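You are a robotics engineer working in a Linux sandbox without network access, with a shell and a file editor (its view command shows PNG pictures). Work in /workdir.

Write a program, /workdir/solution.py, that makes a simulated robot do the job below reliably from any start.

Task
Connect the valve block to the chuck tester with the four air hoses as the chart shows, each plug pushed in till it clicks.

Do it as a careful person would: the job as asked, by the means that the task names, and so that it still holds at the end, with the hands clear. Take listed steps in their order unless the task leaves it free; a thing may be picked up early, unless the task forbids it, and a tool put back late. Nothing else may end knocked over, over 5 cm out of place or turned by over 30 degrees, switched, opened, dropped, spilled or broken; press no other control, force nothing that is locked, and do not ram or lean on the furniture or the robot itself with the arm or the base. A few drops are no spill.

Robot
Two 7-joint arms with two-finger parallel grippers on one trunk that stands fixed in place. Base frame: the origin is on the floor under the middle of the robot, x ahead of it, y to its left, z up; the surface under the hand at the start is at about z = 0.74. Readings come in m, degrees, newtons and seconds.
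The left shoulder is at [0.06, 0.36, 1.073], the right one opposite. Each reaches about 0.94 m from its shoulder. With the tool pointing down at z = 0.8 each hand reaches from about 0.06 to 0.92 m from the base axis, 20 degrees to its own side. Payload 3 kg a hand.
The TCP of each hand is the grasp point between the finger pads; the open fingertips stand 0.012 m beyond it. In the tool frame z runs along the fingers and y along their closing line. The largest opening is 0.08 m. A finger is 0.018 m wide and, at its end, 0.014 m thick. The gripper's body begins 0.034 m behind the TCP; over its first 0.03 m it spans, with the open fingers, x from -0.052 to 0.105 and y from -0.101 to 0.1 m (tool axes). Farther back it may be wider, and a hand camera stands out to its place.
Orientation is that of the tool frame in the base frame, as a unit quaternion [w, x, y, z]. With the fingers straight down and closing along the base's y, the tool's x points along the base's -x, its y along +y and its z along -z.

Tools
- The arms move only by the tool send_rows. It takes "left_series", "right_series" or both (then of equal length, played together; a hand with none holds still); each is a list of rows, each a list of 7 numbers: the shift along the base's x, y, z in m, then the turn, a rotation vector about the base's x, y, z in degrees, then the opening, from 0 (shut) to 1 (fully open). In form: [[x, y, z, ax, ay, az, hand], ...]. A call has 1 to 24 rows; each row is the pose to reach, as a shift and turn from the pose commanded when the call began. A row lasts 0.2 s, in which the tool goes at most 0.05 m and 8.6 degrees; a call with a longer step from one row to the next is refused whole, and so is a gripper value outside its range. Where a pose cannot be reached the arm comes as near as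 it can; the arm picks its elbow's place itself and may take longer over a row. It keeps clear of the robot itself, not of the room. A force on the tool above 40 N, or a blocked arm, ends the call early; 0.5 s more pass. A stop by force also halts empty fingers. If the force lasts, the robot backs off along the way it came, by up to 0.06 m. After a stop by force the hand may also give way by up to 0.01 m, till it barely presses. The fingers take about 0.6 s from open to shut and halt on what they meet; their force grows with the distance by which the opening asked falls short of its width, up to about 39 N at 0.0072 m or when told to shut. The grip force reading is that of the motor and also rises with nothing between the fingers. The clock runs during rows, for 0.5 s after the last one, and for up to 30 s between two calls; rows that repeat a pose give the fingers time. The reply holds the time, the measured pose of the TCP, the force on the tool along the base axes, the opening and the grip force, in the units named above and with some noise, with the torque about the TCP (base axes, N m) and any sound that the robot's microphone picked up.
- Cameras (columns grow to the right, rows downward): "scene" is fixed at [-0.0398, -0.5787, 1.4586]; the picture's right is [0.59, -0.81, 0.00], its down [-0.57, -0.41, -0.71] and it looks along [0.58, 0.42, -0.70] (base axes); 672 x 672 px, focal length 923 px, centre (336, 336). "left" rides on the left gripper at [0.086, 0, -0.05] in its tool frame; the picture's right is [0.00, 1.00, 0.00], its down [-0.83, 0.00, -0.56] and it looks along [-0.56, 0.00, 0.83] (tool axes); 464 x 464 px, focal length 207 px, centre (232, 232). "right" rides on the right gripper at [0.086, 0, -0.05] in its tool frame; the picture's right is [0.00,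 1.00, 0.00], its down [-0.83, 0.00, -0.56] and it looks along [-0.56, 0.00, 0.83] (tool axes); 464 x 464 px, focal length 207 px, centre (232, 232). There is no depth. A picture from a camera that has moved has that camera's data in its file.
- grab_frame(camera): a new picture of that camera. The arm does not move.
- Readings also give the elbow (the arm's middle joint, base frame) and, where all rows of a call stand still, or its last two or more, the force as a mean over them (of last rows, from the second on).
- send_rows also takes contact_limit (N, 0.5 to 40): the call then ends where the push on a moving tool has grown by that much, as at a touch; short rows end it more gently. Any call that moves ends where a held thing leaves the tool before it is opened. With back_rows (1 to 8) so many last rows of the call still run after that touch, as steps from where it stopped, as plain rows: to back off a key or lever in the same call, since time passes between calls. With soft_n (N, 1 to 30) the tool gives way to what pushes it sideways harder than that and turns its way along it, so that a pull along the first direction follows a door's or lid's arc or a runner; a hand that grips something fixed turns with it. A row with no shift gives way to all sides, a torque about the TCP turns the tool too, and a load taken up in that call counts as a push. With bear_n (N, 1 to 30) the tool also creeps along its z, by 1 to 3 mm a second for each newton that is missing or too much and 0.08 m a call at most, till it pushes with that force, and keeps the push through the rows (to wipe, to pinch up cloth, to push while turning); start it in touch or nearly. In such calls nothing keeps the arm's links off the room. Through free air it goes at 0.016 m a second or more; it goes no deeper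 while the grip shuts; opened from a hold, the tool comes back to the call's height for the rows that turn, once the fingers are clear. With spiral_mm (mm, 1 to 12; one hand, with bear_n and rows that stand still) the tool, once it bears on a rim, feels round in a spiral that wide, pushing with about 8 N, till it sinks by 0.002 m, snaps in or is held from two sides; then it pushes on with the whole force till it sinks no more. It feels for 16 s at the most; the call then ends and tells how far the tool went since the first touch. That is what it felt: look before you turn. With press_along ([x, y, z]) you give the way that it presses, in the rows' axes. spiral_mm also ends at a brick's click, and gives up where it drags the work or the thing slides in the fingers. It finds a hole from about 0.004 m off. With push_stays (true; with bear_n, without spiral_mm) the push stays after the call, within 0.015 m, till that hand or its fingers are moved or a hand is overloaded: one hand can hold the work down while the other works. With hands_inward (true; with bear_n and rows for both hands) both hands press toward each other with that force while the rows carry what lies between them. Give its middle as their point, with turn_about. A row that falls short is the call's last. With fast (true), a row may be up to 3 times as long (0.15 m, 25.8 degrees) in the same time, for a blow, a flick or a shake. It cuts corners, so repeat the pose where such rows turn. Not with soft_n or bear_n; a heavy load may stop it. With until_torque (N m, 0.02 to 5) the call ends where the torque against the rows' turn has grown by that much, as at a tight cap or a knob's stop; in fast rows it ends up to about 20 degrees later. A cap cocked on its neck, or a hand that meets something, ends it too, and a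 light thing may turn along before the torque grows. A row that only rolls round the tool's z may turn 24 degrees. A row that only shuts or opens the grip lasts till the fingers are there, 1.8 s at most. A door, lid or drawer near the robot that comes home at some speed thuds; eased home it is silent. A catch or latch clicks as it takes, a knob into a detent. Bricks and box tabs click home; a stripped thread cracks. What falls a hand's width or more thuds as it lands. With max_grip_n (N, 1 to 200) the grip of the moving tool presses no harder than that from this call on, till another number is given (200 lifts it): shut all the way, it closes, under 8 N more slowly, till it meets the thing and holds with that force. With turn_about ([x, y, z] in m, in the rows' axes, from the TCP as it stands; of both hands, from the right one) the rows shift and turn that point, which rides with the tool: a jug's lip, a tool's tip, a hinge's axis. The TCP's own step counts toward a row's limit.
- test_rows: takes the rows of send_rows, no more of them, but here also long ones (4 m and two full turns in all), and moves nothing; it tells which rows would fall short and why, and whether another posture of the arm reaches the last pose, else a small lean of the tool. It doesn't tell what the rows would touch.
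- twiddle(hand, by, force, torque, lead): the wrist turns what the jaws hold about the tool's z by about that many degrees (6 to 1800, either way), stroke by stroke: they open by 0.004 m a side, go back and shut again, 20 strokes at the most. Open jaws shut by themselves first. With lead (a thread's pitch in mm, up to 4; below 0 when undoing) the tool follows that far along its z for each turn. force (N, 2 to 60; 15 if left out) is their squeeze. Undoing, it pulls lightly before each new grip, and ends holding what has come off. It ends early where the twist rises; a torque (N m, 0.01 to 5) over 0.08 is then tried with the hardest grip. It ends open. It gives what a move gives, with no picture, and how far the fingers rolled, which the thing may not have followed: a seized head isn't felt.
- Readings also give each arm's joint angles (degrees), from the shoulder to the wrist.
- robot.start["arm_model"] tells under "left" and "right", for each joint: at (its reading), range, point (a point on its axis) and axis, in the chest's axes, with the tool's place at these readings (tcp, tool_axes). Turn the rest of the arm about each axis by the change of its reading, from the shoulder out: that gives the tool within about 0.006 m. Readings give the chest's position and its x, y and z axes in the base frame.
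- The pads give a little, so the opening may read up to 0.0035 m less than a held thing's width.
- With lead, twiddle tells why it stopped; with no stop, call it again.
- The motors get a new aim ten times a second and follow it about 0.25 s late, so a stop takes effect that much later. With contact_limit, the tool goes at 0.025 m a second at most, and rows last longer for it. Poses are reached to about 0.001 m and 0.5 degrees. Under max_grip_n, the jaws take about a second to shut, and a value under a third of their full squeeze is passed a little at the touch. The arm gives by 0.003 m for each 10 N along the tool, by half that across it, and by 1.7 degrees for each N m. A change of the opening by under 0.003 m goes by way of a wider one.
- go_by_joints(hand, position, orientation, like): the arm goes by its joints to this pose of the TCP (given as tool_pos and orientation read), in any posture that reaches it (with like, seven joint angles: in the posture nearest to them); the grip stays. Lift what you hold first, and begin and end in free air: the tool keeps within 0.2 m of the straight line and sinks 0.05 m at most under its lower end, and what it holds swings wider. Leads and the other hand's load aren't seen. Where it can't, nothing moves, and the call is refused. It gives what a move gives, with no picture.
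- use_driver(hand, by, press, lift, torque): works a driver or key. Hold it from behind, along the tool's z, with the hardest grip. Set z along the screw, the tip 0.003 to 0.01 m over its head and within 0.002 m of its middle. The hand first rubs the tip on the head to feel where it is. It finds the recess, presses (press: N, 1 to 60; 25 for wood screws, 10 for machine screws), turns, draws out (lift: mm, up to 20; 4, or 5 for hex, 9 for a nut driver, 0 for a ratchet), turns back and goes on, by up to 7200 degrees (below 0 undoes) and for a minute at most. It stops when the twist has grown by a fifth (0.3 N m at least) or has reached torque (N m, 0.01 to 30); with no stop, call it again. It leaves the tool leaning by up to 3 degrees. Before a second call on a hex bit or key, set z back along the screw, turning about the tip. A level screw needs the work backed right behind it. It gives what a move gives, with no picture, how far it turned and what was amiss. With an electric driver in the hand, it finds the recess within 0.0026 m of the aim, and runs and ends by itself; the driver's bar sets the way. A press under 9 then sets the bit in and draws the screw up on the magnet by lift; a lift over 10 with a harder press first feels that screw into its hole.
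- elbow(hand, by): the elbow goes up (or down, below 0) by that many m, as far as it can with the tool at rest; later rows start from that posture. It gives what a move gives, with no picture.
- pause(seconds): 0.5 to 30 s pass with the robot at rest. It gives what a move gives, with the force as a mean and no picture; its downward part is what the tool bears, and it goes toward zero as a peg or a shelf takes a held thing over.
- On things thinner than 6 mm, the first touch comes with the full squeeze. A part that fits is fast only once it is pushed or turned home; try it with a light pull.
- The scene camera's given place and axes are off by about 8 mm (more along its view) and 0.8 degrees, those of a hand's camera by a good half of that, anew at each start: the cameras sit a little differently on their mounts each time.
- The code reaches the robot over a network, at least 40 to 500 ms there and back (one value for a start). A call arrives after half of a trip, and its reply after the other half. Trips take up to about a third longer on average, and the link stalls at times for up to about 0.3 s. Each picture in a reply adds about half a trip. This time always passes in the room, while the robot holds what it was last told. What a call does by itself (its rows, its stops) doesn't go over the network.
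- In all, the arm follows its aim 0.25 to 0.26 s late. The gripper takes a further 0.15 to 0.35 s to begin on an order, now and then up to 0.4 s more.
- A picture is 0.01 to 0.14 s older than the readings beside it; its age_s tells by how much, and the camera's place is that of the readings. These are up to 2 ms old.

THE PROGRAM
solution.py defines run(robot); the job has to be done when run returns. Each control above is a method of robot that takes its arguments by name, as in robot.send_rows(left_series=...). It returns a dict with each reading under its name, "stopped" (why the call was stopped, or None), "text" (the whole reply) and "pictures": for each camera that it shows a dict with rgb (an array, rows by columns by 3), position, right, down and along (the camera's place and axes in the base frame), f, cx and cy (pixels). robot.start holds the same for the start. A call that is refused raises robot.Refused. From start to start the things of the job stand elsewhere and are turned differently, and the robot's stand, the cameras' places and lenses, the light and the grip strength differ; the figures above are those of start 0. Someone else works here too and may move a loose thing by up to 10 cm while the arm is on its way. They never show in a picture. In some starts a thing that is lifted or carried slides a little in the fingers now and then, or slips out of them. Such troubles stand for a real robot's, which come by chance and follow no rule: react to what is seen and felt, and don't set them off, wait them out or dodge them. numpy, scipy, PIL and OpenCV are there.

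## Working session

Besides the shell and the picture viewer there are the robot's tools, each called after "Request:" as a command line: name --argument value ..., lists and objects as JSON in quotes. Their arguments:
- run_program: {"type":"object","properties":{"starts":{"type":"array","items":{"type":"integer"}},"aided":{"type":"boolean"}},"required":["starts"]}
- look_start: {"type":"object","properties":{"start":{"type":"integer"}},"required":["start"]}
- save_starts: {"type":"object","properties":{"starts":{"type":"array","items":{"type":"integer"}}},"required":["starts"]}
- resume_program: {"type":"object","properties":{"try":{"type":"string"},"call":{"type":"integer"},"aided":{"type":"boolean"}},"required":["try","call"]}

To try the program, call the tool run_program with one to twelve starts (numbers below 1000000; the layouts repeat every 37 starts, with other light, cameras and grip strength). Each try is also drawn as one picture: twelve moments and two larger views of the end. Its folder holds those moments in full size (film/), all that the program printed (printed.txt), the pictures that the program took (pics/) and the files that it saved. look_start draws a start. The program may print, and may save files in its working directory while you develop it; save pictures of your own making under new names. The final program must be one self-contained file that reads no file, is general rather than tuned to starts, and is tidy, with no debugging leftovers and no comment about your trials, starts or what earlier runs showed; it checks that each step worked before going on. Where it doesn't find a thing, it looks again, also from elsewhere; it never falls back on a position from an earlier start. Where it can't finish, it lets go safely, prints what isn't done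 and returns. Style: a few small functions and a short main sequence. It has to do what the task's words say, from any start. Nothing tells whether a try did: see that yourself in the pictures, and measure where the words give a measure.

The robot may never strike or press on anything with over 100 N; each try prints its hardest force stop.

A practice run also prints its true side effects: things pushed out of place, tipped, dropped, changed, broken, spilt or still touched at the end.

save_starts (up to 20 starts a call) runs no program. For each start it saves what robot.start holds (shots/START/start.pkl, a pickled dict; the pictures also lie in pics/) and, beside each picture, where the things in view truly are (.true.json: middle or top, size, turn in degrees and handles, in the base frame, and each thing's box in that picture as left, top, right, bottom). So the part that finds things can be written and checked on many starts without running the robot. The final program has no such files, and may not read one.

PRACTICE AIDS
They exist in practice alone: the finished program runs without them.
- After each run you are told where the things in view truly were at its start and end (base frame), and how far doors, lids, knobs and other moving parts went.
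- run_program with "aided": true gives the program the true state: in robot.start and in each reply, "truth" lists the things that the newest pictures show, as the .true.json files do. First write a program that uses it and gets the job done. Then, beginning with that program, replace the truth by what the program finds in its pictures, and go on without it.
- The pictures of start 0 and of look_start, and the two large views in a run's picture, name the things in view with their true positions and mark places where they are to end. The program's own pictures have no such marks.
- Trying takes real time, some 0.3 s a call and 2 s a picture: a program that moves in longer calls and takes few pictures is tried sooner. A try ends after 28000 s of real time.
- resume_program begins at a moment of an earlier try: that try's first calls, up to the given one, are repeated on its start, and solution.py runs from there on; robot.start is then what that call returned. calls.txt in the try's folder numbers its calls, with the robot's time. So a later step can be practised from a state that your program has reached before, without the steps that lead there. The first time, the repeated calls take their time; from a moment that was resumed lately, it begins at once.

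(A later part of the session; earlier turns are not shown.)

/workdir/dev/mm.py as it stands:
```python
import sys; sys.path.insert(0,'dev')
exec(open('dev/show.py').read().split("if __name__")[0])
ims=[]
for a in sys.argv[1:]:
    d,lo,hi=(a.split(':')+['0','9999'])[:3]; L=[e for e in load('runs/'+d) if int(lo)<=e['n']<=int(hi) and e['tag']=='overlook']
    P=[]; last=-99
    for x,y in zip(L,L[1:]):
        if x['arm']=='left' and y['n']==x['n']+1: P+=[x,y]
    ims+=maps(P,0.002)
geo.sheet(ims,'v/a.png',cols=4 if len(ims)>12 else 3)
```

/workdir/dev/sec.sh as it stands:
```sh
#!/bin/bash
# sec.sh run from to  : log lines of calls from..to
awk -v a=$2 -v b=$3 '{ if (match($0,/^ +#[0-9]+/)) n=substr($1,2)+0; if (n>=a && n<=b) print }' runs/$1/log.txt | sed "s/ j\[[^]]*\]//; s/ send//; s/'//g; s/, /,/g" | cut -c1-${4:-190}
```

Request:
run_program --starts '[300,303,306,309,312,315,318,321,324,327,330,332]'

```text
start 300: the program ran to its end; ended at 996 s after 438 calls; force stops 0; side effects: none; picture: runs/038_start300/film.png
truly, at the start (base frame, m): red air hose middle [0.573, -0.091, 0.745]; red hose plug middle [0.545, 0.153, 0.754], turned 20.0 degrees; red hose plug middle [0.598, -0.335, 0.748], turned -177.0 degrees; blue air hose middle [0.4, -0.124, 0.744]; blue hose plug middle [0.396, 0.122, 0.748], turned -165.0 degrees; blue hose plug middle [0.404, -0.369, 0.748], turned -158.0 degrees; yellow air hose middle [0.544, 0.051, 0.744]; yellow hose plug middle [0.535, 0.296, 0.748], turned -159.0 degrees; yellow hose plug middle [0.552, -0.194, 0.748], turned -155.0 degrees; green air hose middle [0.414, 0.028, 0.744]; green hose plug middle [0.392, 0.273, 0.748], turned -169.0 degrees; green hose plug middle [0.434, -0.216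, 0.748], turned -160.0 degrees; brass height sleeve middle [0.54, -0.51, 0.794], turned -90.0 degrees
truly, at the end (base frame, m): red air hose middle [0.507, 0.01, 0.766]; red hose plug middle [0.61, 0.16, 0.785], turned 91.0 degrees; red hose plug middle [0.61, -0.14, 0.785], turned 89.0 degrees; blue air hose middle [0.508, -0.039, 0.766]; blue hose plug middle [0.61, 0.12, 0.785], turned -83.0 degrees; blue hose plug middle [0.61, -0.18, 0.785], turned -94.0 degrees; yellow air hose middle [0.485, 0.007, 0.762]; yellow hose plug middle [0.61, 0.08, 0.785], turned -84.0 degrees; yellow hose plug middle [0.61, -0.06, 0.785], turned -164.0 degrees; green air hose middle [0.485, -0.031, 0.764]; green hose plug middle [0.61, 0.04, 0.785], turned -88.0 degrees; green hose plug middle [0.61, -0.1, 0.785], turned -127.0 degrees; brass height sleeve middle [0.54, -0.51, 0.794], turned -90.0 degrees; round anvil middle [0.42, -0.51, 0.757], turned -90.0 degrees; anvil holder middle [0.42, -0.51, 0.747], turned -90.0 degrees
All eight plugs have clicked in and are seen home.
~rL J ~yR J rR [rR] bR gR+25 J yR+5 | rR !pick_up@159 rR !pick_up@167 rL !pick_up@181 ^rR rR+10 !pick_up@206 rR+10 !pick_up@214 ^rR rR-15 !pick_up@239 rR-15 !pick_up@247 ^rR !draw_out@257 rR-15 !pick_up@266 rR-15 !pick_up@274 rL !pick_up@288 ^rL rL yL bL J gL ^rR rR

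start 303: the program ran to its end; ended at 707 s after 325 calls; force stops 0; side effects: none; picture: runs/038_start303/film.png
truly, at the start (base frame, m): red air hose middle [0.533, -0.082, 0.747]; red hose plug middle [0.612, 0.149, 0.748], turned -179.0 degrees; red hose plug middle [0.471, -0.316, 0.748], turned 11.0 degrees; blue air hose middle [0.337, -0.06, 0.744]; blue hose plug middle [0.347, 0.185, 0.748], turned -169.0 degrees; blue hose plug middle [0.326, -0.306, 0.748], turned -173.0 degrees; yellow air hose middle [0.574, -0.089, 0.744]; yellow hose plug middle [0.52, 0.15, 0.748], turned -156.0 degrees; yellow hose plug middle [0.602, -0.332, 0.748], turned -156.0 degrees; green air hose middle [0.498, 0.004, 0.747]; green hose plug middle [0.454, 0.242, 0.748], turned 17.0 degrees; green hose plug middle [0.468, -0.235, 0.748], turned 161.0 degrees; hose chart middle [0.848, -0.102, 0.873], turned -88.0 degrees; brass height sleeve middle [0.54, -0.56, 0.794], turned -90.0 degrees
truly, at the end (base frame, m): red air hose middle [0.507, -0.049, 0.767]; red hose plug middle [0.61, 0.11, 0.785], turned -91.0 degrees; red hose plug middle [0.611, -0.19, 0.785], turned 109.0 degrees; blue air hose middle [0.503, -0.077, 0.766]; blue hose plug middle [0.61, 0.07, 0.785], turned 45.0 degrees; blue hose plug middle [0.61, -0.229, 0.785], turned -83.0 degrees; yellow air hose middle [0.486, -0.054, 0.762]; yellow hose plug middle [0.61, 0.03, 0.785], turned -19.0 degrees; yellow hose plug middle [0.611, -0.11, 0.785], turned -120.0 degrees; green air hose middle [0.484, -0.075, 0.77]; green hose plug middle [0.61, -0.01, 0.785], turned -92.0 degrees; green hose plug middle [0.611, -0.15, 0.785], turned -72.0 degrees; brass height sleeve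 middle [0.54, -0.56, 0.794], turned -90.0 degrees; round anvil middle [0.42, -0.56, 0.757], turned -90.0 degrees; anvil holder middle [0.42, -0.56, 0.747], turned -90.0 degrees; hose chart middle [0.848, -0.102, 0.873], turned -88.0 degrees
All eight plugs have clicked in and are seen home.
~yL J ~yR J ~rL J rL+30 [rL] gL !carry@114 gL bL yL | rL !pick_up@186 rL !pick_up@194 rR ^rL yR J gR bR J rL

start 306: the program ran to its end; ended at 1491 s after 569 calls; force stops 1, the hardest at 40 N; side effects: none; picture: runs/038_start306/film.png
truly, at the start (base frame, m): red air hose middle [0.651, 0.018, 0.744]; red hose plug middle [0.658, 0.263, 0.748], turned -168.0 degrees; red hose plug middle [0.643, -0.227, 0.748], turned -165.0 degrees; blue air hose middle [0.451, -0.091, 0.744]; blue hose plug middle [0.414, 0.152, 0.748], turned -157.0 degrees; blue hose plug middle [0.487, -0.334, 0.748], turned -161.0 degrees; yellow air hose middle [0.546, -0.064, 0.745]; yellow hose plug middle [0.559, 0.181, 0.748], turned 151.0 degrees; yellow hose plug middle [0.51, -0.307, 0.749], turned -105.0 degrees; green air hose middle [0.487, -0.098, 0.744]; green hose plug middle [0.488, 0.142, 0.748], turned 158.0 degrees; green hose plug middle [0.582, -0.311, 0.748], turned -161.0 degrees; brass height sleeve middle [0.59, -0.51, 0.794], turned -90.0 degrees; round anvil middle [0.47, -0.51, 0.757], turned -90.0 degrees; anvil holder middle [0.47, -0.51, 0.747], turned -90.0 degrees
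truly, at the end (base frame, m): red air hose middle [0.533, -0.002, 0.754]; red hose plug middle [0.66, 0.16, 0.785], turned 43.0 degrees; red hose plug middle [0.536, -0.226, 0.758], turned 67.0 degrees; blue air hose middle [0.554, -0.032, 0.77]; blue hose plug middle [0.66, 0.12, 0.785], turned 79.0 degrees; blue hose plug middle [0.661, -0.18, 0.785], turned -170.0 degrees; yellow air hose middle [0.534, 0.005, 0.764]; yellow hose plug middle [0.66, 0.08, 0.785], turned -20.0 degrees; yellow hose plug middle [0.66, -0.06, 0.785], turned -79.0 degrees; green air hose middle [0.534, -0.034, 0.767]; green hose plug middle [0.66, 0.04, 0.785], turned 1.0 degrees; green hose plug middle [0.661, -0.1, 0.785], turned -107.0 degrees; brass height sleeve middle [0.59, -0.51, 0.794], turned -90.0 degrees; round anvil middle [0.47, -0.51, 0.757], turned -90.0 degrees; anvil holder middle [0.47, -0.51, 0.747], turned -90.0 degrees; hose chart middle [0.887, -0.099, 0.873], turned -92.0 degrees
Not plugged in: red in BOOST.
~yL J ~rR J ~rL J rL [rL] yL+20 gL bL | rR (22:13,1) (30:12,-9) !push_in@181 rR (22:13,1) (30:8,-4) !push_in@209 rL ^rR rR (22:13,0) (30:11,-7) !push_in@274 rR (22:16,-7) (30:13,4) !push_in@302 ^rR rR (22:17,-7) (30:10,10) !push_in@346 rR (22:20,-14) (30:12,-7) !push_in@374 ^rR rR (22:20,-6) (30:8,5) !push_in@418 rR (22:26,-1) (30:1,2) F@446 bR yR+40 gR !check_hold@511 gR ^rR rR !check_hold@563

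start 309: the program ran to its end; ended at 693 s after 311 calls; force stops 0; side effects: none; picture: runs/038_start309/film.png
truly, at the start (base frame, m): red air hose middle [0.491, -0.21, 0.744]; red hose plug middle [0.564, 0.024, 0.748], turned 160.0 degrees; red hose plug middle [0.409, -0.441, 0.748], turned 154.0 degrees; blue air hose middle [0.28, -0.081, 0.744]; blue hose plug middle [0.274, 0.164, 0.748], turned -165.0 degrees; blue hose plug middle [0.287, -0.327, 0.748], turned -169.0 degrees; yellow air hose middle [0.48, -0.063, 0.745]; yellow hose plug middle [0.475, 0.181, 0.748], turned -22.0 degrees; yellow hose plug middle [0.542, -0.297, 0.748], turned -68.0 degrees; green air hose middle [0.36, -0.119, 0.744]; green hose plug middle [0.353, 0.126, 0.748], turned -166.0 degrees; green hose plug middle [0.368, -0.365, 0.748], turned -165.0 degrees; hose chart middle [0.776, -0.136, 0.873], turned -103.0 degrees; brass height sleeve middle [0.49, -0.61, 0.794], turned -90.0 degrees
truly, at the end (base frame, m): red air hose middle [0.455, -0.092, 0.767]; red hose plug middle [0.56, 0.06, 0.785], turned -30.0 degrees; red hose plug middle [0.561, -0.24, 0.785], turned -118.0 degrees; blue air hose middle [0.453, -0.132, 0.774]; blue hose plug middle [0.56, 0.02, 0.785], turned -99.0 degrees; blue hose plug middle [0.561, -0.28, 0.785], turned -95.0 degrees; yellow air hose middle [0.437, -0.105, 0.762]; yellow hose plug middle [0.56, -0.02, 0.785], turned -89.0 degrees; yellow hose plug middle [0.561, -0.16, 0.785], turned -164.0 degrees; green air hose middle [0.434, -0.135, 0.766]; green hose plug middle [0.56, -0.06, 0.785], turned 73.0 degrees; green hose plug middle [0.561, -0.2, 0.785], turned -110.0 degrees; brass height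 sleeve middle [0.49, -0.61, 0.794], turned -90.0 degrees; round anvil middle [0.37, -0.61, 0.757], turned -90.0 degrees; anvil holder middle [0.37, -0.61, 0.747], turned -90.0 degrees; hose chart middle [0.776, -0.136, 0.873], turned -103.0 degrees
All eight plugs have clicked in and are seen home.
~yR J ~rL J ~yR yL [yL] rL+15 gL | yL !pick_up@147 yL !pick_up@155 yR J ^yL rR J gR J yL bL J bR

start 312: the program ran to its end; ended at 842 s after 399 calls; force stops 0; side effects: none; picture: runs/038_start312/film.png
truly, at the start (base frame, m): red air hose middle [0.46, 0.008, 0.745]; red hose plug middle [0.42, 0.25, 0.748], turned -170.0 degrees; red hose plug middle [0.501, -0.234, 0.749], turned -82.0 degrees; blue air hose middle [0.321, -0.097, 0.744]; blue hose plug middle [0.314, 0.148, 0.748], turned 154.0 degrees; blue hose plug middle [0.356, -0.34, 0.748], turned -179.0 degrees; yellow air hose middle [0.503, -0.117, 0.744]; yellow hose plug middle [0.538, 0.125, 0.748], turned 170.0 degrees; yellow hose plug middle [0.508, -0.36, 0.748], turned -177.0 degrees; green air hose middle [0.35, -0.107, 0.745]; green hose plug middle [0.391, 0.135, 0.748], turned 177.0 degrees; green hose plug middle [0.292, -0.345, 0.748], turned -44.0 degrees; hose chart middle [0.788, -0.179, 0.873], turned -101.0 degrees; brass height sleeve middle [0.49, -0.56, 0.794], turned -90.0 degrees
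truly, at the end (base frame, m): red air hose middle [0.455, -0.048, 0.765]; red hose plug middle [0.56, 0.11, 0.785], turned -88.0 degrees; red hose plug middle [0.559, -0.19, 0.784], turned -96.0 degrees; blue air hose middle [0.453, -0.083, 0.774]; blue hose plug middle [0.56, 0.07, 0.785], turned -105.0 degrees; blue hose plug middle [0.56, -0.23, 0.785], turned -104.0 degrees; yellow air hose middle [0.436, -0.045, 0.763]; yellow hose plug middle [0.56, 0.03, 0.785], turned 88.0 degrees; yellow hose plug middle [0.56, -0.11, 0.785], turned 90.0 degrees; green air hose middle [0.435, -0.085, 0.763]; green hose plug middle [0.56, -0.01, 0.785], turned 98.0 degrees; green hose plug middle [0.56, -0.15, 0.785], turned -4.0 degrees; brass height sleeve middle [0.49, -0.56, 0.794], turned -90.0 degrees; round anvil middle [0.37, -0.56, 0.757], turned -90.0 degrees; anvil holder middle [0.37, -0.56, 0.747], turned -90.0 degrees; hose chart middle [0.788, -0.179, 0.873], turned -101.0 degrees
All eight plugs have clicked in and are seen home.
~rR J ~yL J yR+35 [yR] rR J bR !check_hold@122 bR J | yL+20 rL+20 J ^yR ~yR J ^yR ~yR J yR-5 !pick_up@278 yR !pick_up@287 ^yR gL gR yR bL

start 315: the program ran to its end; ended at 670 s after 320 calls; force stops 0; side effects: none; picture: runs/038_start315/film.png
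truly, at the start (base frame, m): red air hose middle [0.544, -0.155, 0.746]; red hose plug middle [0.485, 0.082, 0.748], turned 173.0 degrees; red hose plug middle [0.556, -0.398, 0.748], turned 154.0 degrees; blue air hose middle [0.374, -0.073, 0.745]; blue hose plug middle [0.441, 0.164, 0.748], turned 44.0 degrees; blue hose plug middle [0.301, -0.307, 0.748], turned 144.0 degrees; yellow air hose middle [0.527, -0.169, 0.744]; yellow hose plug middle [0.56, 0.071, 0.748], turned 178.0 degrees; yellow hose plug middle [0.476, -0.408, 0.748], turned 166.0 degrees; green air hose middle [0.368, -0.159, 0.744]; green hose plug middle [0.377, 0.086, 0.748], turned -166.0 degrees; green hose plug middle [0.353, -0.404, 0.748], turned -168.0 degrees; hose chart middle [0.794, -0.23, 0.873], turned -93.0 degrees; brass height sleeve middle [0.49, -0.61, 0.794], turned -90.0 degrees
truly, at the end (base frame, m): red air hose middle [0.454, -0.094, 0.768]; red hose plug middle [0.56, 0.06, 0.785], turned -88.0 degrees; red hose plug middle [0.56, -0.24, 0.785], turned 178.0 degrees; blue air hose middle [0.456, -0.13, 0.762]; blue hose plug middle [0.56, 0.02, 0.785], turned 37.0 degrees; blue hose plug middle [0.56, -0.28, 0.785], turned -52.0 degrees; yellow air hose middle [0.435, -0.095, 0.763]; yellow hose plug middle [0.56, -0.02, 0.785], turned 69.0 degrees; yellow hose plug middle [0.56, -0.16, 0.785], turned -165.0 degrees; green air hose middle [0.434, -0.136, 0.767]; green hose plug middle [0.56, -0.06, 0.785], turned -124.0 degrees; green hose plug middle [0.56, -0.2, 0.785], turned 106.0 degrees; brass height sleeve middle [0.49, -0.61, 0.794], turned -90.0 degrees; round anvil middle [0.37, -0.61, 0.757], turned -90.0 degrees; anvil holder middle [0.37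, -0.61, 0.747], turned -90.0 degrees; hose chart middle [0.794, -0.23, 0.873], turned -93.0 degrees
All eight plugs have clicked in and are seen home.
~rL ~yL J ~rR ~yL J bR [bR] yR+35 J rR J gR J | bR-10 !pick_up@183 bR-10 !pick_up@191 bL ^bR !draw_out@218 ~bR yL rL-20 gL bR J

start 318: the program ran to its end; ended at 583 s after 293 calls; force stops 0; side effects: none; picture: runs/038_start318/film.png
truly, at the start (base frame, m): red air hose middle [0.447, -0.233, 0.744]; red hose plug middle [0.448, 0.012, 0.748], turned -167.0 degrees; red hose plug middle [0.445, -0.479, 0.748], turned -164.0 degrees; blue air hose middle [0.314, -0.201, 0.744]; blue hose plug middle [0.326, 0.045, 0.748], turned -170.0 degrees; blue hose plug middle [0.302, -0.446, 0.748], turned -173.0 degrees; yellow air hose middle [0.554, -0.193, 0.744]; yellow hose plug middle [0.524, 0.051, 0.748], turned -154.0 degrees; yellow hose plug middle [0.583, -0.437, 0.748], turned -155.0 degrees; green air hose middle [0.39, -0.237, 0.744]; green hose plug middle [0.39, 0.008, 0.748], turned -168.0 degrees; green hose plug middle [0.39, -0.483, 0.748], turned -167.0 degrees; brass height sleeve middle [0.49, -0.66, 0.794], turned -90.0 degrees; hose chart middle [0.769, -0.234, 0.873], turned -88.0 degrees
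truly, at the end (base frame, m): red air hose middle [0.454, -0.148, 0.768]; red hose plug middle [0.56, 0.01, 0.785], turned -72.0 degrees; red hose plug middle [0.561, -0.29, 0.785], turned 115.0 degrees; blue air hose middle [0.451, -0.177, 0.774]; blue hose plug middle [0.56, -0.03, 0.785], turned 15.0 degrees; blue hose plug middle [0.561, -0.33, 0.785], turned 153.0 degrees; yellow air hose middle [0.435, -0.146, 0.762]; yellow hose plug middle [0.561, -0.07, 0.785], turned -50.0 degrees; yellow hose plug middle [0.561, -0.21, 0.785], turned -106.0 degrees; green air hose middle [0.449, -0.206, 0.767]; green hose plug middle [0.56, -0.11, 0.785], turned -73.0 degrees; green hose plug middle [0.561, -0.25, 0.785], turned 96.0 degrees; brass height sleeve middle [0.49, -0.66, 0.794], turned -90.0 degrees; round anvil middle [0.37, -0.66, 0.757], turned -90.0 degrees; anvil holder middle [0.37, -0.66, 0.747], turned -90.0 degrees; hose chart middle [0.769, -0.234, 0.873], turned -88.0 degrees
All eight plugs have clicked in and are seen home.
J ~rL J ~yL J ~yR J yL yL+15 [yL] gL rL | yL yR J bL gR rR J bR

start 321: the program ran to its end; ended at 917 s after 437 calls; force stops 0; side effects: none; picture: runs/038_start321/film.png
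truly, at the start (base frame, m): red air hose middle [0.496, -0.187, 0.746]; red hose plug middle [0.542, 0.054, 0.748], turned 151.0 degrees; red hose plug middle [0.458, -0.429, 0.748], turned 146.0 degrees; blue air hose middle [0.309, -0.097, 0.744]; blue hose plug middle [0.297, 0.148, 0.748], turned -164.0 degrees; blue hose plug middle [0.32, -0.342, 0.748], turned -168.0 degrees; yellow air hose middle [0.498, -0.117, 0.744]; yellow hose plug middle [0.494, 0.129, 0.748], turned -178.0 degrees; yellow hose plug middle [0.516, -0.361, 0.748], turned -163.0 degrees; green air hose middle [0.425, -0.043, 0.744]; green hose plug middle [0.46, 0.2, 0.748], turned -176.0 degrees; green hose plug middle [0.389, -0.286, 0.748], turned -175.0 degrees; brass height sleeve middle [0.49, -0.56, 0.794], turned -90.0 degrees; hose chart middle [0.769, -0.092, 0.873], turned -86.0 degrees
truly, at the end (base frame, m): red air hose middle [0.46, -0.048, 0.768]; red hose plug middle [0.56, 0.11, 0.785], turned 91.0 degrees; red hose plug middle [0.561, -0.19, 0.785], turned 89.0 degrees; blue air hose middle [0.456, -0.089, 0.773]; blue hose plug middle [0.56, 0.07, 0.785], turned -82.0 degrees; blue hose plug middle [0.559, -0.23, 0.785], turned -81.0 degrees; yellow air hose middle [0.435, -0.046, 0.761]; yellow hose plug middle [0.56, 0.03, 0.785], turned 32.0 degrees; yellow hose plug middle [0.56, -0.11, 0.785], turned 111.0 degrees; green air hose middle [0.434, -0.087, 0.767]; green hose plug middle [0.56, -0.01, 0.785], turned 79.0 degrees; green hose plug middle [0.56, -0.15, 0.785], turned 106.0 degrees; brass height sleeve middle [0.49, -0.56, 0.794], turned -90.0 degrees; round anvil middle [0.37, -0.56, 0.757], turned -90.0 degrees; anvil holder middle [0.37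, -0.56, 0.747], turned -90.0 degrees; hose chart middle [0.769, -0.092, 0.873], turned -86.0 degrees
All eight plugs have clicked in and are seen home.
~yL J ~rL J rR [rR] yR bR J gR | rL !pick_up@164 rL !pick_up@179 rR-5 !pick_up@188 ^rL ~rL ^rR !draw_out@224 ~rR J ^rR !draw_out@240 ~rR J ^rR !draw_out@256 ~rR rL+35 (22:14,4) (30:0,1) yL+20 gL bL ^rR rR !pick_up@385 ^rR rR J

start 324: the program ran to its end; ended at 1517 s after 690 calls; force stops 0; side effects: none; picture: runs/038_start324/film.png
truly, at the start (base frame, m): red air hose middle [0.426, -0.238, 0.746]; red hose plug middle [0.453, 0.005, 0.748], turned 57.0 degrees; red hose plug middle [0.393, -0.481, 0.748], turned 158.0 degrees; blue air hose middle [0.301, -0.206, 0.744]; blue hose plug middle [0.281, 0.039, 0.748], turned -162.0 degrees; blue hose plug middle [0.321, -0.451, 0.748], turned -166.0 degrees; yellow air hose middle [0.497, -0.135, 0.744]; yellow hose plug middle [0.44, 0.104, 0.748], turned -166.0 degrees; yellow hose plug middle [0.553, -0.374, 0.748], turned -165.0 degrees; green air hose middle [0.441, -0.283, 0.744]; green hose plug middle [0.388, -0.044, 0.748], turned -163.0 degrees; green hose plug middle [0.49, -0.524, 0.748], turned -137.0 degrees; brass height sleeve middle [0.49, -0.66, 0.794], turned -90.0 degrees; hose chart middle [0.747, -0.26, 0.873], turned -91.0 degrees; round anvil middle [0.37, -0.66, 0.757], turned -90.0 degrees; anvil holder middle [0.37, -0.66, 0.747], turned -90.0 degrees
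truly, at the end (base frame, m): red air hose middle [0.451, -0.137, 0.767]; red hose plug middle [0.56, 0.01, 0.785], turned -83.0 degrees; red hose plug middle [0.56, -0.289, 0.785], turned -106.0 degrees; blue air hose middle [0.344, -0.102, 0.746]; blue hose plug middle [0.56, -0.03, 0.785], turned -73.0 degrees; blue hose plug middle [0.161, -0.127, 0.631], turned 168.0 degrees; yellow air hose middle [0.437, -0.153, 0.76]; yellow hose plug middle [0.56, -0.07, 0.785], turned -5.0 degrees; yellow hose plug middle [0.561, -0.21, 0.785], turned -170.0 degrees; green air hose middle [0.435, -0.175, 0.764]; green hose plug middle [0.56, -0.109, 0.785], turned -88.0 degrees; green hose plug middle [0.561, -0.25, 0.785], turned 174.0 degrees; brass height sleeve middle [0.49, -0.66, 0.794], turned -90.0 degrees; round anvil middle [0.37, -0.66, 0.757], turned -90.0 degrees; anvil holder middle [0.37, -0.66, 0.747], turned -90.0 degrees; hose chart middle [0.747, -0.26, 0.873], turned -91.0 degrees
Not plugged in: blue in OPEN.
J J ~rL ~yR rL [rL] yL bL | yR-25 J gR J rR J ^rL ^bR !draw_out@255 ^bR !draw_out@277 ^bR !draw_out@299 rL+5 !pick_up@324 rL+5 !pick_up@350 ^rL J rL gL ^bR !draw_out@495 ~bR ^bR !draw_out@529 ~bR J ^bR !draw_out@567 ~bR ^bR !draw_out@603 ~bR J ^bR !draw_out@640 ~bR J ^bR !draw_out@677

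start 327: the program ran to its end; ended at 599 s after 300 calls; force stops 0; side effects: none; picture: runs/038_start327/film.png
truly, at the start (base frame, m): red air hose middle [0.525, 0.017, 0.744]; red hose plug middle [0.529, 0.263, 0.748], turned -168.0 degrees; red hose plug middle [0.52, -0.228, 0.748], turned -165.0 degrees; blue air hose middle [0.307, 0.035, 0.744]; blue hose plug middle [0.28, 0.279, 0.748], turned -161.0 degrees; blue hose plug middle [0.333, -0.209, 0.748], turned -164.0 degrees; yellow air hose middle [0.488, 0.092, 0.744]; yellow hose plug middle [0.501, 0.337, 0.748], turned -164.0 degrees; yellow hose plug middle [0.474, -0.153, 0.748], turned -165.0 degrees; green air hose middle [0.401, -0.025, 0.744]; green hose plug middle [0.372, 0.218, 0.748], turned -161.0 degrees; green hose plug middle [0.429, -0.269, 0.748], turned -160.0 degrees; brass height sleeve middle [0.49, -0.46, 0.794], turned -90.0 degrees; hose chart middle [0.801, -0.044, 0.873], turned -86.0 degrees; round anvil middle [0.37, -0.46, 0.757], turned -90.0 degrees; anvil holder middle [0.37, -0.46, 0.747], turned -90.0 degrees
truly, at the end (base frame, m): red air hose middle [0.454, 0.058, 0.767]; red hose plug middle [0.56, 0.21, 0.785], turned -106.0 degrees; red hose plug middle [0.56, -0.09, 0.785], turned 167.0 degrees; blue air hose middle [0.453, 0.02, 0.774]; blue hose plug middle [0.56, 0.17, 0.785], turned 133.0 degrees; blue hose plug middle [0.56, -0.13, 0.785], turned 102.0 degrees; yellow air hose middle [0.434, 0.053, 0.766]; yellow hose plug middle [0.56, 0.13, 0.785], turned 76.0 degrees; yellow hose plug middle [0.56, -0.01, 0.785], turned 128.0 degrees; green air hose middle [0.436, 0.021, 0.762]; green hose plug middle [0.56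, 0.09, 0.785], turned 24.0 degrees; green hose plug middle [0.56, -0.05, 0.785], turned 74.0 degrees; brass height sleeve middle [0.49, -0.46, 0.794], turned -90.0 degrees; round anvil middle [0.37, -0.46, 0.757], turned -90.0 degrees; anvil holder middle [0.37, -0.46, 0.747], turned -90.0 degrees; hose chart middle [0.801, -0.044, 0.873], turned -86.0 degrees
All eight plugs have clicked in and are seen home.
~yR J ~rL ~rR J gR [gR] rR yR J | gL ^gR rL J yL gR+40 bL J bR J

start 330: the program ran to its end; ended at 711 s after 349 calls; force stops 0; side effects: none; picture: runs/038_start330/film.png
truly, at the start (base frame, m): red air hose middle [0.481, -0.16, 0.744]; red hose plug middle [0.495, 0.085, 0.748], turned -170.0 degrees; red hose plug middle [0.466, -0.405, 0.748], turned 155.0 degrees; blue air hose middle [0.297, -0.071, 0.744]; blue hose plug middle [0.279, 0.174, 0.748], turned -163.0 degrees; blue hose plug middle [0.315, -0.315, 0.748], turned -166.0 degrees; yellow air hose middle [0.548, -0.109, 0.744]; yellow hose plug middle [0.561, 0.136, 0.748], turned -171.0 degrees; yellow hose plug middle [0.511, -0.352, 0.748], turned 159.0 degrees; green air hose middle [0.432, -0.001, 0.744]; green hose plug middle [0.47, 0.242, 0.748], turned -177.0 degrees; green hose plug middle [0.395, -0.243, 0.748], turned -176.0 degrees; hose chart middle [0.754, -0.073, 0.873], turned -97.0 degrees; brass height sleeve middle [0.49, -0.56, 0.794], turned -90.0 degrees
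truly, at the end (base frame, m): red air hose middle [0.453, -0.047, 0.776]; red hose plug middle [0.56, 0.11, 0.785], turned 10.0 degrees; red hose plug middle [0.56, -0.19, 0.785], turned -90.0 degrees; blue air hose middle [0.453, -0.081, 0.771]; blue hose plug middle [0.56, 0.07, 0.785], turned -68.0 degrees; blue hose plug middle [0.56, -0.23, 0.785], turned 41.0 degrees; yellow air hose middle [0.435, -0.049, 0.763]; yellow hose plug middle [0.56, 0.03, 0.785], turned 54.0 degrees; yellow hose plug middle [0.56, -0.11, 0.785], turned -57.0 degrees; green air hose middle [0.435, -0.089, 0.768]; green hose plug middle [0.56, -0.01, 0.785], turned -108.0 degrees; green hose plug middle [0.56, -0.15, 0.785], turned -173.0 degrees; brass height sleeve middle [0.49, -0.56, 0.794], turned -90.0 degrees; round anvil middle [0.37, -0.56, 0.757], turned -90.0 degrees; anvil holder middle [0.37, -0.56, 0.747], turned -90.0 degrees; hose chart middle [0.754, -0.073, 0.873], turned -97.0 degrees
All eight plugs have clicked in and are seen home.
~rL ~yL J ~yL J gL [gL] yL bL J rL | gL !pick_up@169 ^yR gL !pick_up@200 gR ^gL yR J bR+5 J rR J gL

start 332: the program ran to its end; ended at 771 s after 347 calls; force stops 0; side effects: none; picture: runs/038_start332/film.png
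truly, at the start (base frame, m): red air hose middle [0.508, -0.047, 0.747]; red hose plug middle [0.415, 0.178, 0.748], turned -147.0 degrees; red hose plug middle [0.554, -0.287, 0.748], turned 4.0 degrees; blue air hose middle [0.297, -0.016, 0.744]; blue hose plug middle [0.293, 0.229, 0.748], turned -166.0 degrees; blue hose plug middle [0.3, -0.261, 0.748], turned -169.0 degrees; yellow air hose middle [0.489, -0.078, 0.744]; yellow hose plug middle [0.529, 0.164, 0.748], turned 130.0 degrees; yellow hose plug middle [0.445, -0.319, 0.748], turned 166.0 degrees; green air hose middle [0.35, -0.113, 0.744]; green hose plug middle [0.375, 0.131, 0.748], turned -174.0 degrees; green hose plug middle [0.325, -0.357, 0.748], turned -174.0 degrees; brass height sleeve middle [0.49, -0.56, 0.794], turned -90.0 degrees; hose chart middle [0.801, -0.108, 0.873], turned -84.0 degrees; round anvil middle [0.37, -0.56, 0.757], turned -90.0 degrees
truly, at the end (base frame, m): red air hose middle [0.456, -0.051, 0.764]; red hose plug middle [0.56, 0.11, 0.785], turned -73.0 degrees; red hose plug middle [0.56, -0.189, 0.785], turned -99.0 degrees; blue air hose middle [0.456, -0.083, 0.77]; blue hose plug middle [0.56, 0.07, 0.785], turned -117.0 degrees; blue hose plug middle [0.56, -0.23, 0.785], turned 137.0 degrees; yellow air hose middle [0.448, -0.063, 0.766]; yellow hose plug middle [0.56, 0.03, 0.785], turned 80.0 degrees; yellow hose plug middle [0.561, -0.11, 0.785], turned -139.0 degrees; green air hose middle [0.45, -0.1, 0.764]; green hose plug middle [0.56, -0.01, 0.785], turned 93.0 degrees; green hose plug middle [0.56, -0.15, 0.785], turned 163.0 degrees; brass height sleeve middle [0.49, -0.56, 0.794], turned -90.0 degrees; round anvil middle [0.37,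 -0.56, 0.757], turned -90.0 degrees; anvil holder middle [0.37, -0.56, 0.747], turned -90.0 degrees; hose chart middle [0.801, -0.108, 0.873], turned -84.0 degrees
All eight plugs have clicked in and are seen home.
~yL J ~rR J ~rR J rR+60 [rR] yR J gR bR J | rL ^rR !draw_out@197 ~rR J ^rR !draw_out@220 ~rR J ^rR !draw_out@243 ~rR yL J gL bL rR J
```

```bash
cd /workdir; dev/sec.sh 038_start306 158 212 200; python dev/mm.py 038_start306:150:600
```

```text
   #158 t351.1 l n1 pos[628.5,120.3,792.9] e[-0.1,-0.6,-0.2] F[-0.4,-0.2,-0.4] M[0.03,0.0,0.03] w0.0174   
   #159 t355.9 l n1 pos[649.3,120.1,793.2] e[20.7,-0.8,0.1] F[0.1,-0.8,-1.0] M[-0.04,-0.03,0.0] w0.0173 {bear_n: 22,spiral_mm: 6,press_along: [0.9999918200423824,0.00404473093339029,0.0]} snap stopped
   #160 t357.8 l n3 pos[649.3,120.1,793.2] e[0.0,0.0,0.0] F[-0.7,-0.6,0.2] M[0.01,0.01,-0.01] w0.0243   
   #161 t361.6 l n15 pos[627.0,120.2,859.2] e[0.6,0.5,-0.8] F[0.3,0.2,0.5] M[-0.01,-0.02,-0.01] w0.0243 {contact_limit: 5}  
   #162 t366.9 l n22 pos[626.7,119.9,969.7] e[0.3,0.2,-0.3] F[-1.1,0.2,-0.4] M[-0.02,0.0,0.0] w0.0243 {contact_limit: 5}  
   #163 t370.4 l n13 pos[582.8,185.3,984.6] e[0.6,0.5,-0.3] F[0.4,0.3,-0.6] M[-0.03,-0.01,0.02] w0.0243   
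   #164 t373.9 l n13 pos[538.2,249.9,999.7] e[0.2,-0.1,-0.2] F[-0.2,0.5,0.2] M[-0.03,0.02,-0.02] w0.0243   
overlook @164  
    rL[-137,145]h117s0.93 rR[-103,-275]h231s0.94 bR[-211,-247]h269s0.96 yR[-154,-305]h274s0.93 gR[-103,-312]h304s0.86
   effort (red,left) 2.11
   effort (red,right) 0.47
   effort (blue,right) 1.4
   effort (yellow,right) 1.0
   effort (green,right) 1.61
connect @166 right red [-102.7,-274.7] h231 s0.94
pick_up @166 right red [-102.7,-274.7] h231 s0.94
   #167 t379.5 r n8 pos[570.5,-279.7,856.0] e[-0.7,0.3,-0.2] F[-0.3,0.8,0.5] M[0.01,-0.05,-0.01] w0.0799   
   #168 t380.6 r n1 pos[570.6,-280.0,856.1] e[-0.6,-0.0,-0.1] F[0.2,0.6,0.0] M[-0.01,-0.02,0.04] w0.0799   
   landing 0.0 0
   #170 t383.2 r n1 pos[571.4,-279.9,831.6] e[-0.3,-1.3,0.4] F[0.1,0.1,0.1] M[0.02,-0.03,0.02] w0.024   
   #171 t384.5 r n2 pos[571.8,-278.2,782.0] e[0.1,0.4,-0.2] F[-0.5,-0.1,-0.8] M[0.0,0.01,0.01] w0.024   
   #172 t385.6 r n1 pos[571.6,-278.7,781.6] e[-0.1,-0.1,-0.6] F[0.3,1.5,0.8] M[0.01,0.02,-0.01] w0.024   
   #173 t388.3 r n9 pos[571.7,-279.0,757.1] e[-0.1,-0.4,0.7] F[-0.1,0.5,0.8] M[-0.02,0.02,-0.03] w0.024 {contact_limit: 5}  
   #174 t390.1 r n3 pos[571.7,-279.0,757.3] e[-0.1,-0.4,0.9] F[-0.6,0.2,-0.2] M[0.01,0.0,0.0] w0.0175   
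   held [2.2,0.0,10.7]
   #175 t391.8 r n4 pos[571.2,-278.9,801.7] e[-0.6,-0.3,0.3] F[0.3,-0.8,-0.8] M[0.03,0.01,0.0] w0.0175   
carry @175 right 
   #176 t396.5 r n19 pos[559.0,-140.1,800.1] e[-0.5,0.1,0.1] F[1.0,1.0,-0.8] M[-0.02,-0.03,-0.03] w0.0175   
   #177 t398.1 r n4 pos[618.2,-140.6,798.2] e[-0.6,-0.7,-0.1] F[-0.7,-0.2,0.1] M[0.01,0.01,-0.03] w0.0175   
   #178 t399.2 r n1 pos[618.4,-140.8,798.3] e[-0.4,-0.9,0.0] F[1.4,0.1,0.0] M[0.0,-0.03,-0.05] w0.0174   
push_in @178 right 
   #179 t400.4 r n1 pos[630.1,-140.2,794.7] e[0.1,-0.8,0.4] F[1.3,0.9,0.0] M[-0.01,0.02,0.0] w0.0174   
   #180 t408.7 r n1 pos[642.7,-135.4,795.3] e[12.7,4.0,1.0] F[-2.0,-0.8,-0.1] M[0.03,-0.01,-0.02] w0.0171 {bear_n: 22,spiral_mm: 6,press_along: [0.9999918200423824,0.00404473093339029,0.0]}  stopped i
   #181 t418.0 r n1 pos[655.1,-139.5,785.8] e[12.4,-4.1,-9.5] F[-1.3,-0.7,1.9] M[0.04,0.04,-0.01] w0.0153 {bear_n: 30,spiral_mm: 6,press_along: [0.9999918200423824,0.00404473093339029,0.0]}  stopped i
!! push_in: the plug did not click in
!! connect: the plug did not click in
lay_aside @181 right 
   #182 t420.5 r n8 pos[616.5,-139.3,785.9] e[1.4,0.4,0.1] F[1.0,-0.6,0.1] M[-0.01,-0.01,0.02] w0.0153   
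   #183 t422.2 r n4 pos[615.3,-138.8,801.1] e[0.2,0.9,-0.0] F[-0.4,0.0,1.1] M[0.0,0.03,0.0] w0.0153 {contact_limit: 6}  
   #184 t426.9 r n19 pos[557.3,-212.0,801.1] e[-0.0,0.5,-0.0] F[0.2,0.1,-0.6] M[0.05,0.02,-0.04] w0.0153 {contact_limit: 6}  
   #185 t427.9 r n1 pos[558.3,-212.4,785.9] e[1.0,0.1,-0.2] F[0.4,-0.6,0.7] M[0.02,0.02,0.02] w0.0153   
   #186 t429.0 r n1 pos[558.2,-212.1,786.0] e[0.9,0.4,-0.1] F[-0.4,-0.8,1.2] M[0.01,0.04,0.01] w0.0153   
   #187 t431.5 r n9 pos[558.1,-212.8,770.0] e[1.2,-0.0,9.8] F[0.3,-2.8,4.8] M[0.09,0.04,0.0] w0.0153 {contact_limit: 5}  stopped in row 8 (right hand): the force on the tool changed by as muc
   #188 t433.1 r n3 pos[558.0,-213.6,766.8] e[-0.1,-0.8,8.8] F[1.0,-2.9,5.4] M[0.08,0.06,0.04] w0.0153 {contact_limit: 5}  stopped in row 3 (right hand): the force on the tool changed by as muc
   #189 t435.6 r n3 pos[558.1,-213.4,766.6] e[0.1,0.2,-0.2] F[-0.4,-0.7,-0.2] M[0.01,0.0,-0.04] w0.0246   
   #190 t440.4 r n20 pos[543.0,-182.2,857.2] e[-0.6,1.6,-2.8] F[0.3,0.8,-0.1] M[0.02,-0.01,-0.01] w0.0246 {contact_limit: 5}  
   #191 t445.7 r n22 pos[543.5,-182.4,967.8] e[-0.1,1.4,-2.2] F[0.1,0.1,-0.5] M[0.01,0.02,-0.04] w0.0246 {contact_limit: 5}  
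   #192 t450.0 r n17 pos[539.5,-268.6,997.1] e[-0.6,1.4,-2.8] F[-0.5,-0.3,-0.4] M[0.01,0.0,-0.01] w0.0246   
overlook @192  
   gap red None
    rL[-105,258]h66s0.94 rR[-103,-214]h299s0.93 bR[-211,-247]h269s0.95 yR[-156,-292]h272s0.93 gR[-112,-308]h297s0.94
   effort (red,left) 1.78
   effort (red,right) 0.83
   effort (blue,right) 1.95
   effort (yellow,right) 1.58
   effort (green,right) 1.99
connect @194 right red [-103.2,-213.6] h299 s0.93
pick_up @194 right red [-103.2,-213.6] h299 s0.93
   #195 t458.1 r n18 pos[563.4,-216.9,853.4] e[-0.4,1.4,-2.8] F[-0.8,-0.7,0.4] M[-0.05,0.01,-0.03] w0.0799   
   #196 t459.2 r n1 pos[563.6,-217.1,853.4] e[-0.2,1.2,-2.8] F[0.4,0.7,0.6] M[-0.02,-0.01,0.02] w0.0799   
   landing 0.0 0
   #198 t461.8 r n1 pos[563.3,-216.2,829.4] e[-0.2,0.8,-1.8] F[0.6,0.1,0.1] M[-0.05,-0.02,-0.02] w0.024   
   #199 t463.0 r n2 pos[562.4,-216.3,779.4] e[-1.1,0.7,-2.8] F[0.3,0.8,0.5] M[0.04,-0.02,0.03] w0.024   
   #200 t464.1 r n1 pos[562.3,-216.1,779.4] e[-1.2,0.9,-2.8] F[0.6,0.3,0.2] M[0.03,-0.02,0.02] w0.024   
   #201 t466.8 r n9 pos[563.4,-216.2,755.0] e[-0.6,1.3,-2.5] F[0.0,-1.2,1.0] M[-0.01,0.01,-0.02] w0.024 {contact_limit: 5}  
   #202 t468.7 r n3 pos[563.5,-216.3,754.9] e[-0.5,1.2,-2.6] F[-1.0,-0.5,0.2] M[-0.02,0.02,0.0] w0.0174   
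   held [3.8,0.0,8.8]
   #203 t470.3 r n4 pos[563.5,-216.7,799.1] e[-0.5,0.8,-3.4] F[0.1,0.1,-0.2] M[-0.02,-0.02,-0.01] w0.0173   
carry @203 right 
   #204 t473.2 r n10 pos[559.0,-138.2,797.5] e[-0.5,2.0,-2.5] F[-0.9,0.4,-0.5] M[0.0,0.0,-0.04] w0.0173   
   #205 t474.9 r n4 pos[616.9,-138.7,794.4] e[-1.0,1.2,-1.5] F[0.3,-0.9,-0.1] M[0.0,-0.05,-0.04] w0.0173   
   #206 t476.0 r n1 pos[617.1,-139.1,793.9] e[-0.8,0.8,-2.0] F[-0.1,0.0,-0.4] M[0.0,-0.02,0.01] w0.0173   
push_in @206 right 
   #207 t477.0 r n1 pos[628.7,-139.8,790.5] e[-0.6,0.5,-2.4] F[-0.9,0.4,-0.3] M[-0.01,-0.01,-0.02] w0.0173   
   #208 t486.7 r n1 pos[642.4,-135.3,794.1] e[13.1,5.0,1.2] F[-3.1,0.1,-0.3] M[0.01,-0.02,-0.03] w0.0171 {bear_n: 22,spiral_mm: 6,press_along: [0.9999918200423824,0.00404473093339029,0.0]}  stopped in
   #209 t495.7 r n1 pos[650.2,-130.8,790.1] e[7.8,4.5,-4.0] F[-2.7,-0.2,0.3] M[0.01,-0.04,0.0] w0.0154 {bear_n: 30,spiral_mm: 6,press_along: [0.9999918200423824,0.00404473093339029,0.0]}  stopped in r
!! push_in: the plug did not click in
!! connect: the plug did not click in
lay_aside @209 right 
   #210 t498.2 r n8 pos[609.8,-131.6,789.0] e[-0.4,-0.6,-1.1] F[0.2,-0.4,0.1] M[-0.02,-0.01,0.01] w0.0154   
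   #211 t499.7 r n3 pos[610.1,-131.4,800.1] e[-0.1,-0.4,-1.0] F[0.4,0.4,0.3] M[0.02,0.0,-0.01] w0.0154 {contact_limit: 6}  
   #212 t504.4 r n19 pos[557.5,-204.5,800.2] e[0.2,0.0,-0.9] F[-0.8,-0.5,-0.1] M[-0.01,0.02,-0.02] w0.0154 {contact_limit: 6}  
```

```bash
cd /workdir; cp v/a.png v/b.png; grep -n "bear_n" runs/038_start306/log.txt | sed "s/ j\[[^]]*\]//; s/press_along[^}]*//" | cut -c1-260; cat dev/multi.py; cat dev/side.py
```

```text
150:   #117 t258.2 send l n1 pos[649.3, 80.0, 793.8] e[20.6, -0.5, 0.1] F[-0.9, 0.5, 0.3] M[-0.01, -0.02, -0.05] w0.0173 {'bear_n': 22, 'spiral_mm': 6, '} snap stopped in row 1 (left hand): it sank and bears again, or is held from
178:   #138 t307.3 send l n1 pos[649.8, 40.0, 793.2] e[20.6, -0.4, 0.3] F[-0.6, 0.9, -0.5] M[-0.04, 0.0, 0.04] w0.0172 {'bear_n': 22, 'spiral_mm': 6, '} snap stopped in row 1 (left hand): it sank and bears again, or is held from
205:   #159 t355.9 send l n1 pos[649.3, 120.1, 793.2] e[20.7, -0.8, 0.1] F[0.1, -0.8, -1.0] M[-0.04, -0.03, 0.0] w0.0173 {'bear_n': 22, 'spiral_mm': 6, '} snap stopped in row 1 (left hand): it sank and bears again, or is held from
236:   #180 t408.7 send r n1 pos[642.7, -135.4, 795.3] e[12.7, 4.0, 1.0] F[-2.0, -0.8, -0.1] M[0.03, -0.01, -0.02] w0.0171 {'bear_n': 22, 'spiral_mm': 6, '}  stopped in row 1 (right hand): it sank and bears again, or is held fro
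237:   #181 t418.0 send r n1 pos[655.1, -139.5, 785.8] e[12.4, -4.1, -9.5] F[-1.3, -0.7, 1.9] M[0.04, 0.04, -0.01] w0.0153 {'bear_n': 30, 'spiral_mm': 6, '}  stopped in row 1 (right hand): it sank and bears again, or is held fro
278:   #208 t486.7 send r n1 pos[642.4, -135.3, 794.1] e[13.1, 5.0, 1.2] F[-3.1, 0.1, -0.3] M[0.01, -0.02, -0.03] w0.0171 {'bear_n': 22, 'spiral_mm': 6, '}  stopped in row 1 (right hand): it sank and bears again, or is held fro
279:   #209 t495.7 send r n1 pos[650.2, -130.8, 790.1] e[7.8, 4.5, -4.0] F[-2.7, -0.2, 0.3] M[0.01, -0.04, 0.0] w0.0154 {'bear_n': 30, 'spiral_mm': 6, '}  stopped in row 1 (right hand): it sank and bears again, or is held fro
318:   #236 t558.7 send l n1 pos[649.3, 160.3, 792.4] e[21.3, -0.3, 0.1] F[0.4, -0.5, -0.5] M[0.03, 0.02, 0.02] w0.0174 {'bear_n': 22, 'spiral_mm': 6, '} snap stopped in row 1 (left hand): it sank and bears again, or is held from
371:   #273 t651.7 send r n1 pos[642.3, -136.3, 793.7] e[12.8, 4.3, 0.3] F[-0.2, -0.6, -1.0] M[0.0, -0.01, -0.03] w0.017 {'bear_n': 22, 'spiral_mm': 6, '}  stopped in row 1 (right hand): it sank and bears again, or is held fro
372:   #274 t669.6 send r n1 pos[653.1, -138.5, 786.9] e[10.8, -2.2, -6.8] F[-2.7, -0.8, 0.2] M[-0.01, 0.0, -0.01] w0.0156 {'bear_n': 30, 'spiral_mm': 6, '}  stopped in row 1 (right hand): it sank and bears again, or is held fro
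412:   #301 t745.6 send r n1 pos[644.6, -138.2, 787.1] e[15.9, 2.2, -6.7] F[-7.3, -0.3, 1.2] M[0.01, -0.14, 0.01] w0.0154 {'bear_n': 22, 'spiral_mm': 6, '}  
413:   #302 t762.5 send r n1 pos[657.5, -128.9, 791.6] e[12.9, 9.3, 4.5] F[-1.0, 1.1, 0.9] M[-0.01, -0.04, 0.0] w0.0155 {'bear_n': 30, 'spiral_mm': 6, '}  stopped in row 1 (right hand): it sank and bears again, or is held fro
475:   #345 t881.9 send r n1 pos[646.0, -139.0, 786.6] e[17.0, 1.5, -6.6] F[-6.0, -1.7, -1.5] M[0.02, -0.1, -0.03] w0.0152 {'bear_n': 22, 'spiral_mm': 6, '}  
476:   #346 t899.0 send r n1 pos[655.8, -134.8, 796.8] e[9.8, 4.2, 10.2] F[-6.6, -0.7, -2.1] M[0.0, -0.12, 0.01] w0.0152 {'bear_n': 30, 'spiral_mm': 6, '}  
516:   #373 t975.7 send r n1 pos[648.9, -137.6, 779.9] e[19.8, 2.7, -13.8] F[-1.8, -1.1, -0.6] M[0.03, -0.04, -0.01] w0.0154 {'bear_n': 22, 'spiral_mm': 6, '}  stopped in row 1 (right hand): it sank and bears again, or is held fro
517:   #374 t985.7 send r n1 pos[660.7, -139.8, 773.2] e[11.8, -2.2, -6.7] F[-2.9, -1.6, 0.4] M[0.04, 0.07, 0.0] w0.0152 {'bear_n': 30, 'spiral_mm': 6, '}  stopped in row 1 (right hand): it sank and bears again, or is held fro
579:   #417 t1105.5 send r n1 pos[648.9, -139.8, 786.5] e[19.7, 0.9, -5.9] F[-8.0, -4.3, 5.6] M[0.03, -0.23, -0.09] w0.0155 {'bear_n': 22, 'spiral_mm': 6, '}  
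580:   #418 t1117.8 send r n1 pos[657.4, -142.0, 791.3] e[8.5, -2.2, 4.8] F[-3.5, -0.8, 1.7] M[0.01, -0.04, 0.0] w0.0156 {'bear_n': 30, 'spiral_mm': 6, '}  stopped in row 1 (right hand): it sank and bears again, or is held fro
620:   #445 t1190.3 send r n1 pos[655.9, -140.3, 791.8] e[26.5, 0.3, -1.5] F[-3.7, -0.1, 2.5] M[0.0, -0.03, -0.03] w0.0155 {'bear_n': 22, 'spiral_mm': 6, '}  stopped in row 1 (right hand): it sank and bears again, or is held fro
621:   #446 t1201.0 send r n1 pos[656.8, -148.2, 794.0] e[0.9, -7.9, 2.2] F[-2.9, 1.5, -0.9] M[0.0, -0.06, 0.01] w0.0155 {'bear_n': 30, 'spiral_mm': 6, '}  stopped in row 1 (right hand): the force on the tool passed its limit 
660:   #473 t1263.9 send r n1 pos[648.2, -179.6, 792.3] e[18.9, 0.9, -1.2] F[-0.2, 0.4, -0.4] M[0.03, 0.0, 0.0] w0.0172 {'bear_n': 22, 'spiral_mm': 6, '} snap stopped in row 1 (right hand): it sank and bears again, or is held fro
690:   #495 t1315.0 send r n1 pos[648.4, -59.8, 793.0] e[19.4, -0.1, -0.7] F[-0.1, -0.2, -1.2] M[0.0, 0.0, 0.03] w0.0172 {'bear_n': 22, 'spiral_mm': 6, '} snap stopped in row 1 (right hand): it sank and bears again, or is held fro
740:   #531 t1396.4 send r n1 pos[649.4, -99.8, 793.2] e[19.4, 0.2, -0.4] F[-0.6, 0.0, -2.0] M[0.01, 0.04, 0.0] w0.0172 {'bear_n': 22, 'spiral_mm': 6, '} snap stopped in row 1 (right hand): it sank and bears again, or is held fro
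import sys; sys.argv_=sys.argv[1:]; sys.path.insert(0,'dev')
import importlib.util
exec(open('dev/show.py').read().split("if __name__")[0])
ims=[]
for a in sys.argv_:
    d,lo,hi=a.split(':'); L=[e for e in load('runs/'+d) if int(lo)<=e['n']<=int(hi)]
    for e in L:
        if e['tag']=='pick_up':
            im=e['pic']['rgb'][100:380,92:372].copy(); cv2.putText(im,f"{d[9:]} {e['info'].get('colour')}@{e['n']}",(3,14),0,.5,(255,255,255)); ims.append(im)
geo.sheet(ims,'v/a.png',cols=6)
import sys,glob,re; sys.path.insert(0,'dev')
exec(open('dev/show.py').read().split("if __name__")[0])
rows=[]; ims=[]
for d in sorted(sum((glob.glob(a) for a in sys.argv[1:]),[])):
    T=open(d+'/log.txt').read()
    for e in load(d):
        if e['tag']!='pick_up': continue
        b=Bench(); b.station=Row(*e['info']['station']); b.blocks={n:Row(*v) for n,v in e['info']['blocks'].items()}; b.seated=set(e['info']['seated'])
        ms=[m for m in re.finditer(r'pick_up @(\d+) (\w+) (\w+) \[(\S+), (\S+)\]',T) if int(m.group(1))<=e['n']]; m=ms[-1]
        c=m.group(3); at=b.station.at(float(m.group(4))/1000,float(m.group(5))/1000,PLUG_Z-b.station.middle[2])
        view=e['view']; masks=b.masks(view)
        P=[p for p in find_plugs(view,masks[c],c,bench_grid(b.station,*b.station.local(at)[:2],0.06,0.06,0.001)) if np.linalg.norm(p.middle-at)<0.04]
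        if not P: continue
        p=P[0]
        pts=grid(p.at(-0.003,0,HOSE_Z-PLUG_Z+0.002),towards(p.heading),towards(p.heading+90),0.012,0.02,0.001)
        oth=sum(view.sample(v,pts) for k,v in masks.items() if k!=c)
        prof=oth.mean(axis=0); al=max(oth[:,20+7:20+13].max(axis=1).mean(),oth[:,20-12:20-6].max(axis=1).mean())
        part=T[m.start():].split('\noverlook')[0]; land=re.search(r'landing (\S+) (\S+)',part); f=re.search(r'!! \w+: (.*)',part)
        if al>0.2:
            print(d[5:],e['n'],c,f"al{al:.2f}",land and land.groups(),f and f.group(1),''.join(str(min(int(x*10),9)) for x in prof), len(re.findall('bear_n',part)))
            im=view.sample(view.rgb,grid(p.middle,-towards(p.heading),-towards(p.heading+90),0.08,0.05,0.0006)); cv2.putText(im,f"{d[14:]}@{e['n']} {al:.2f}",(3,14),0,.45,(255,255,255)); ims.append(im)
        rows.append(al)
print(len(rows),np.histogram(rows,[0,.1,.2,.4,.6,.8,2])[0])
geo.sheet(ims,'v/a.png',cols=8)
```

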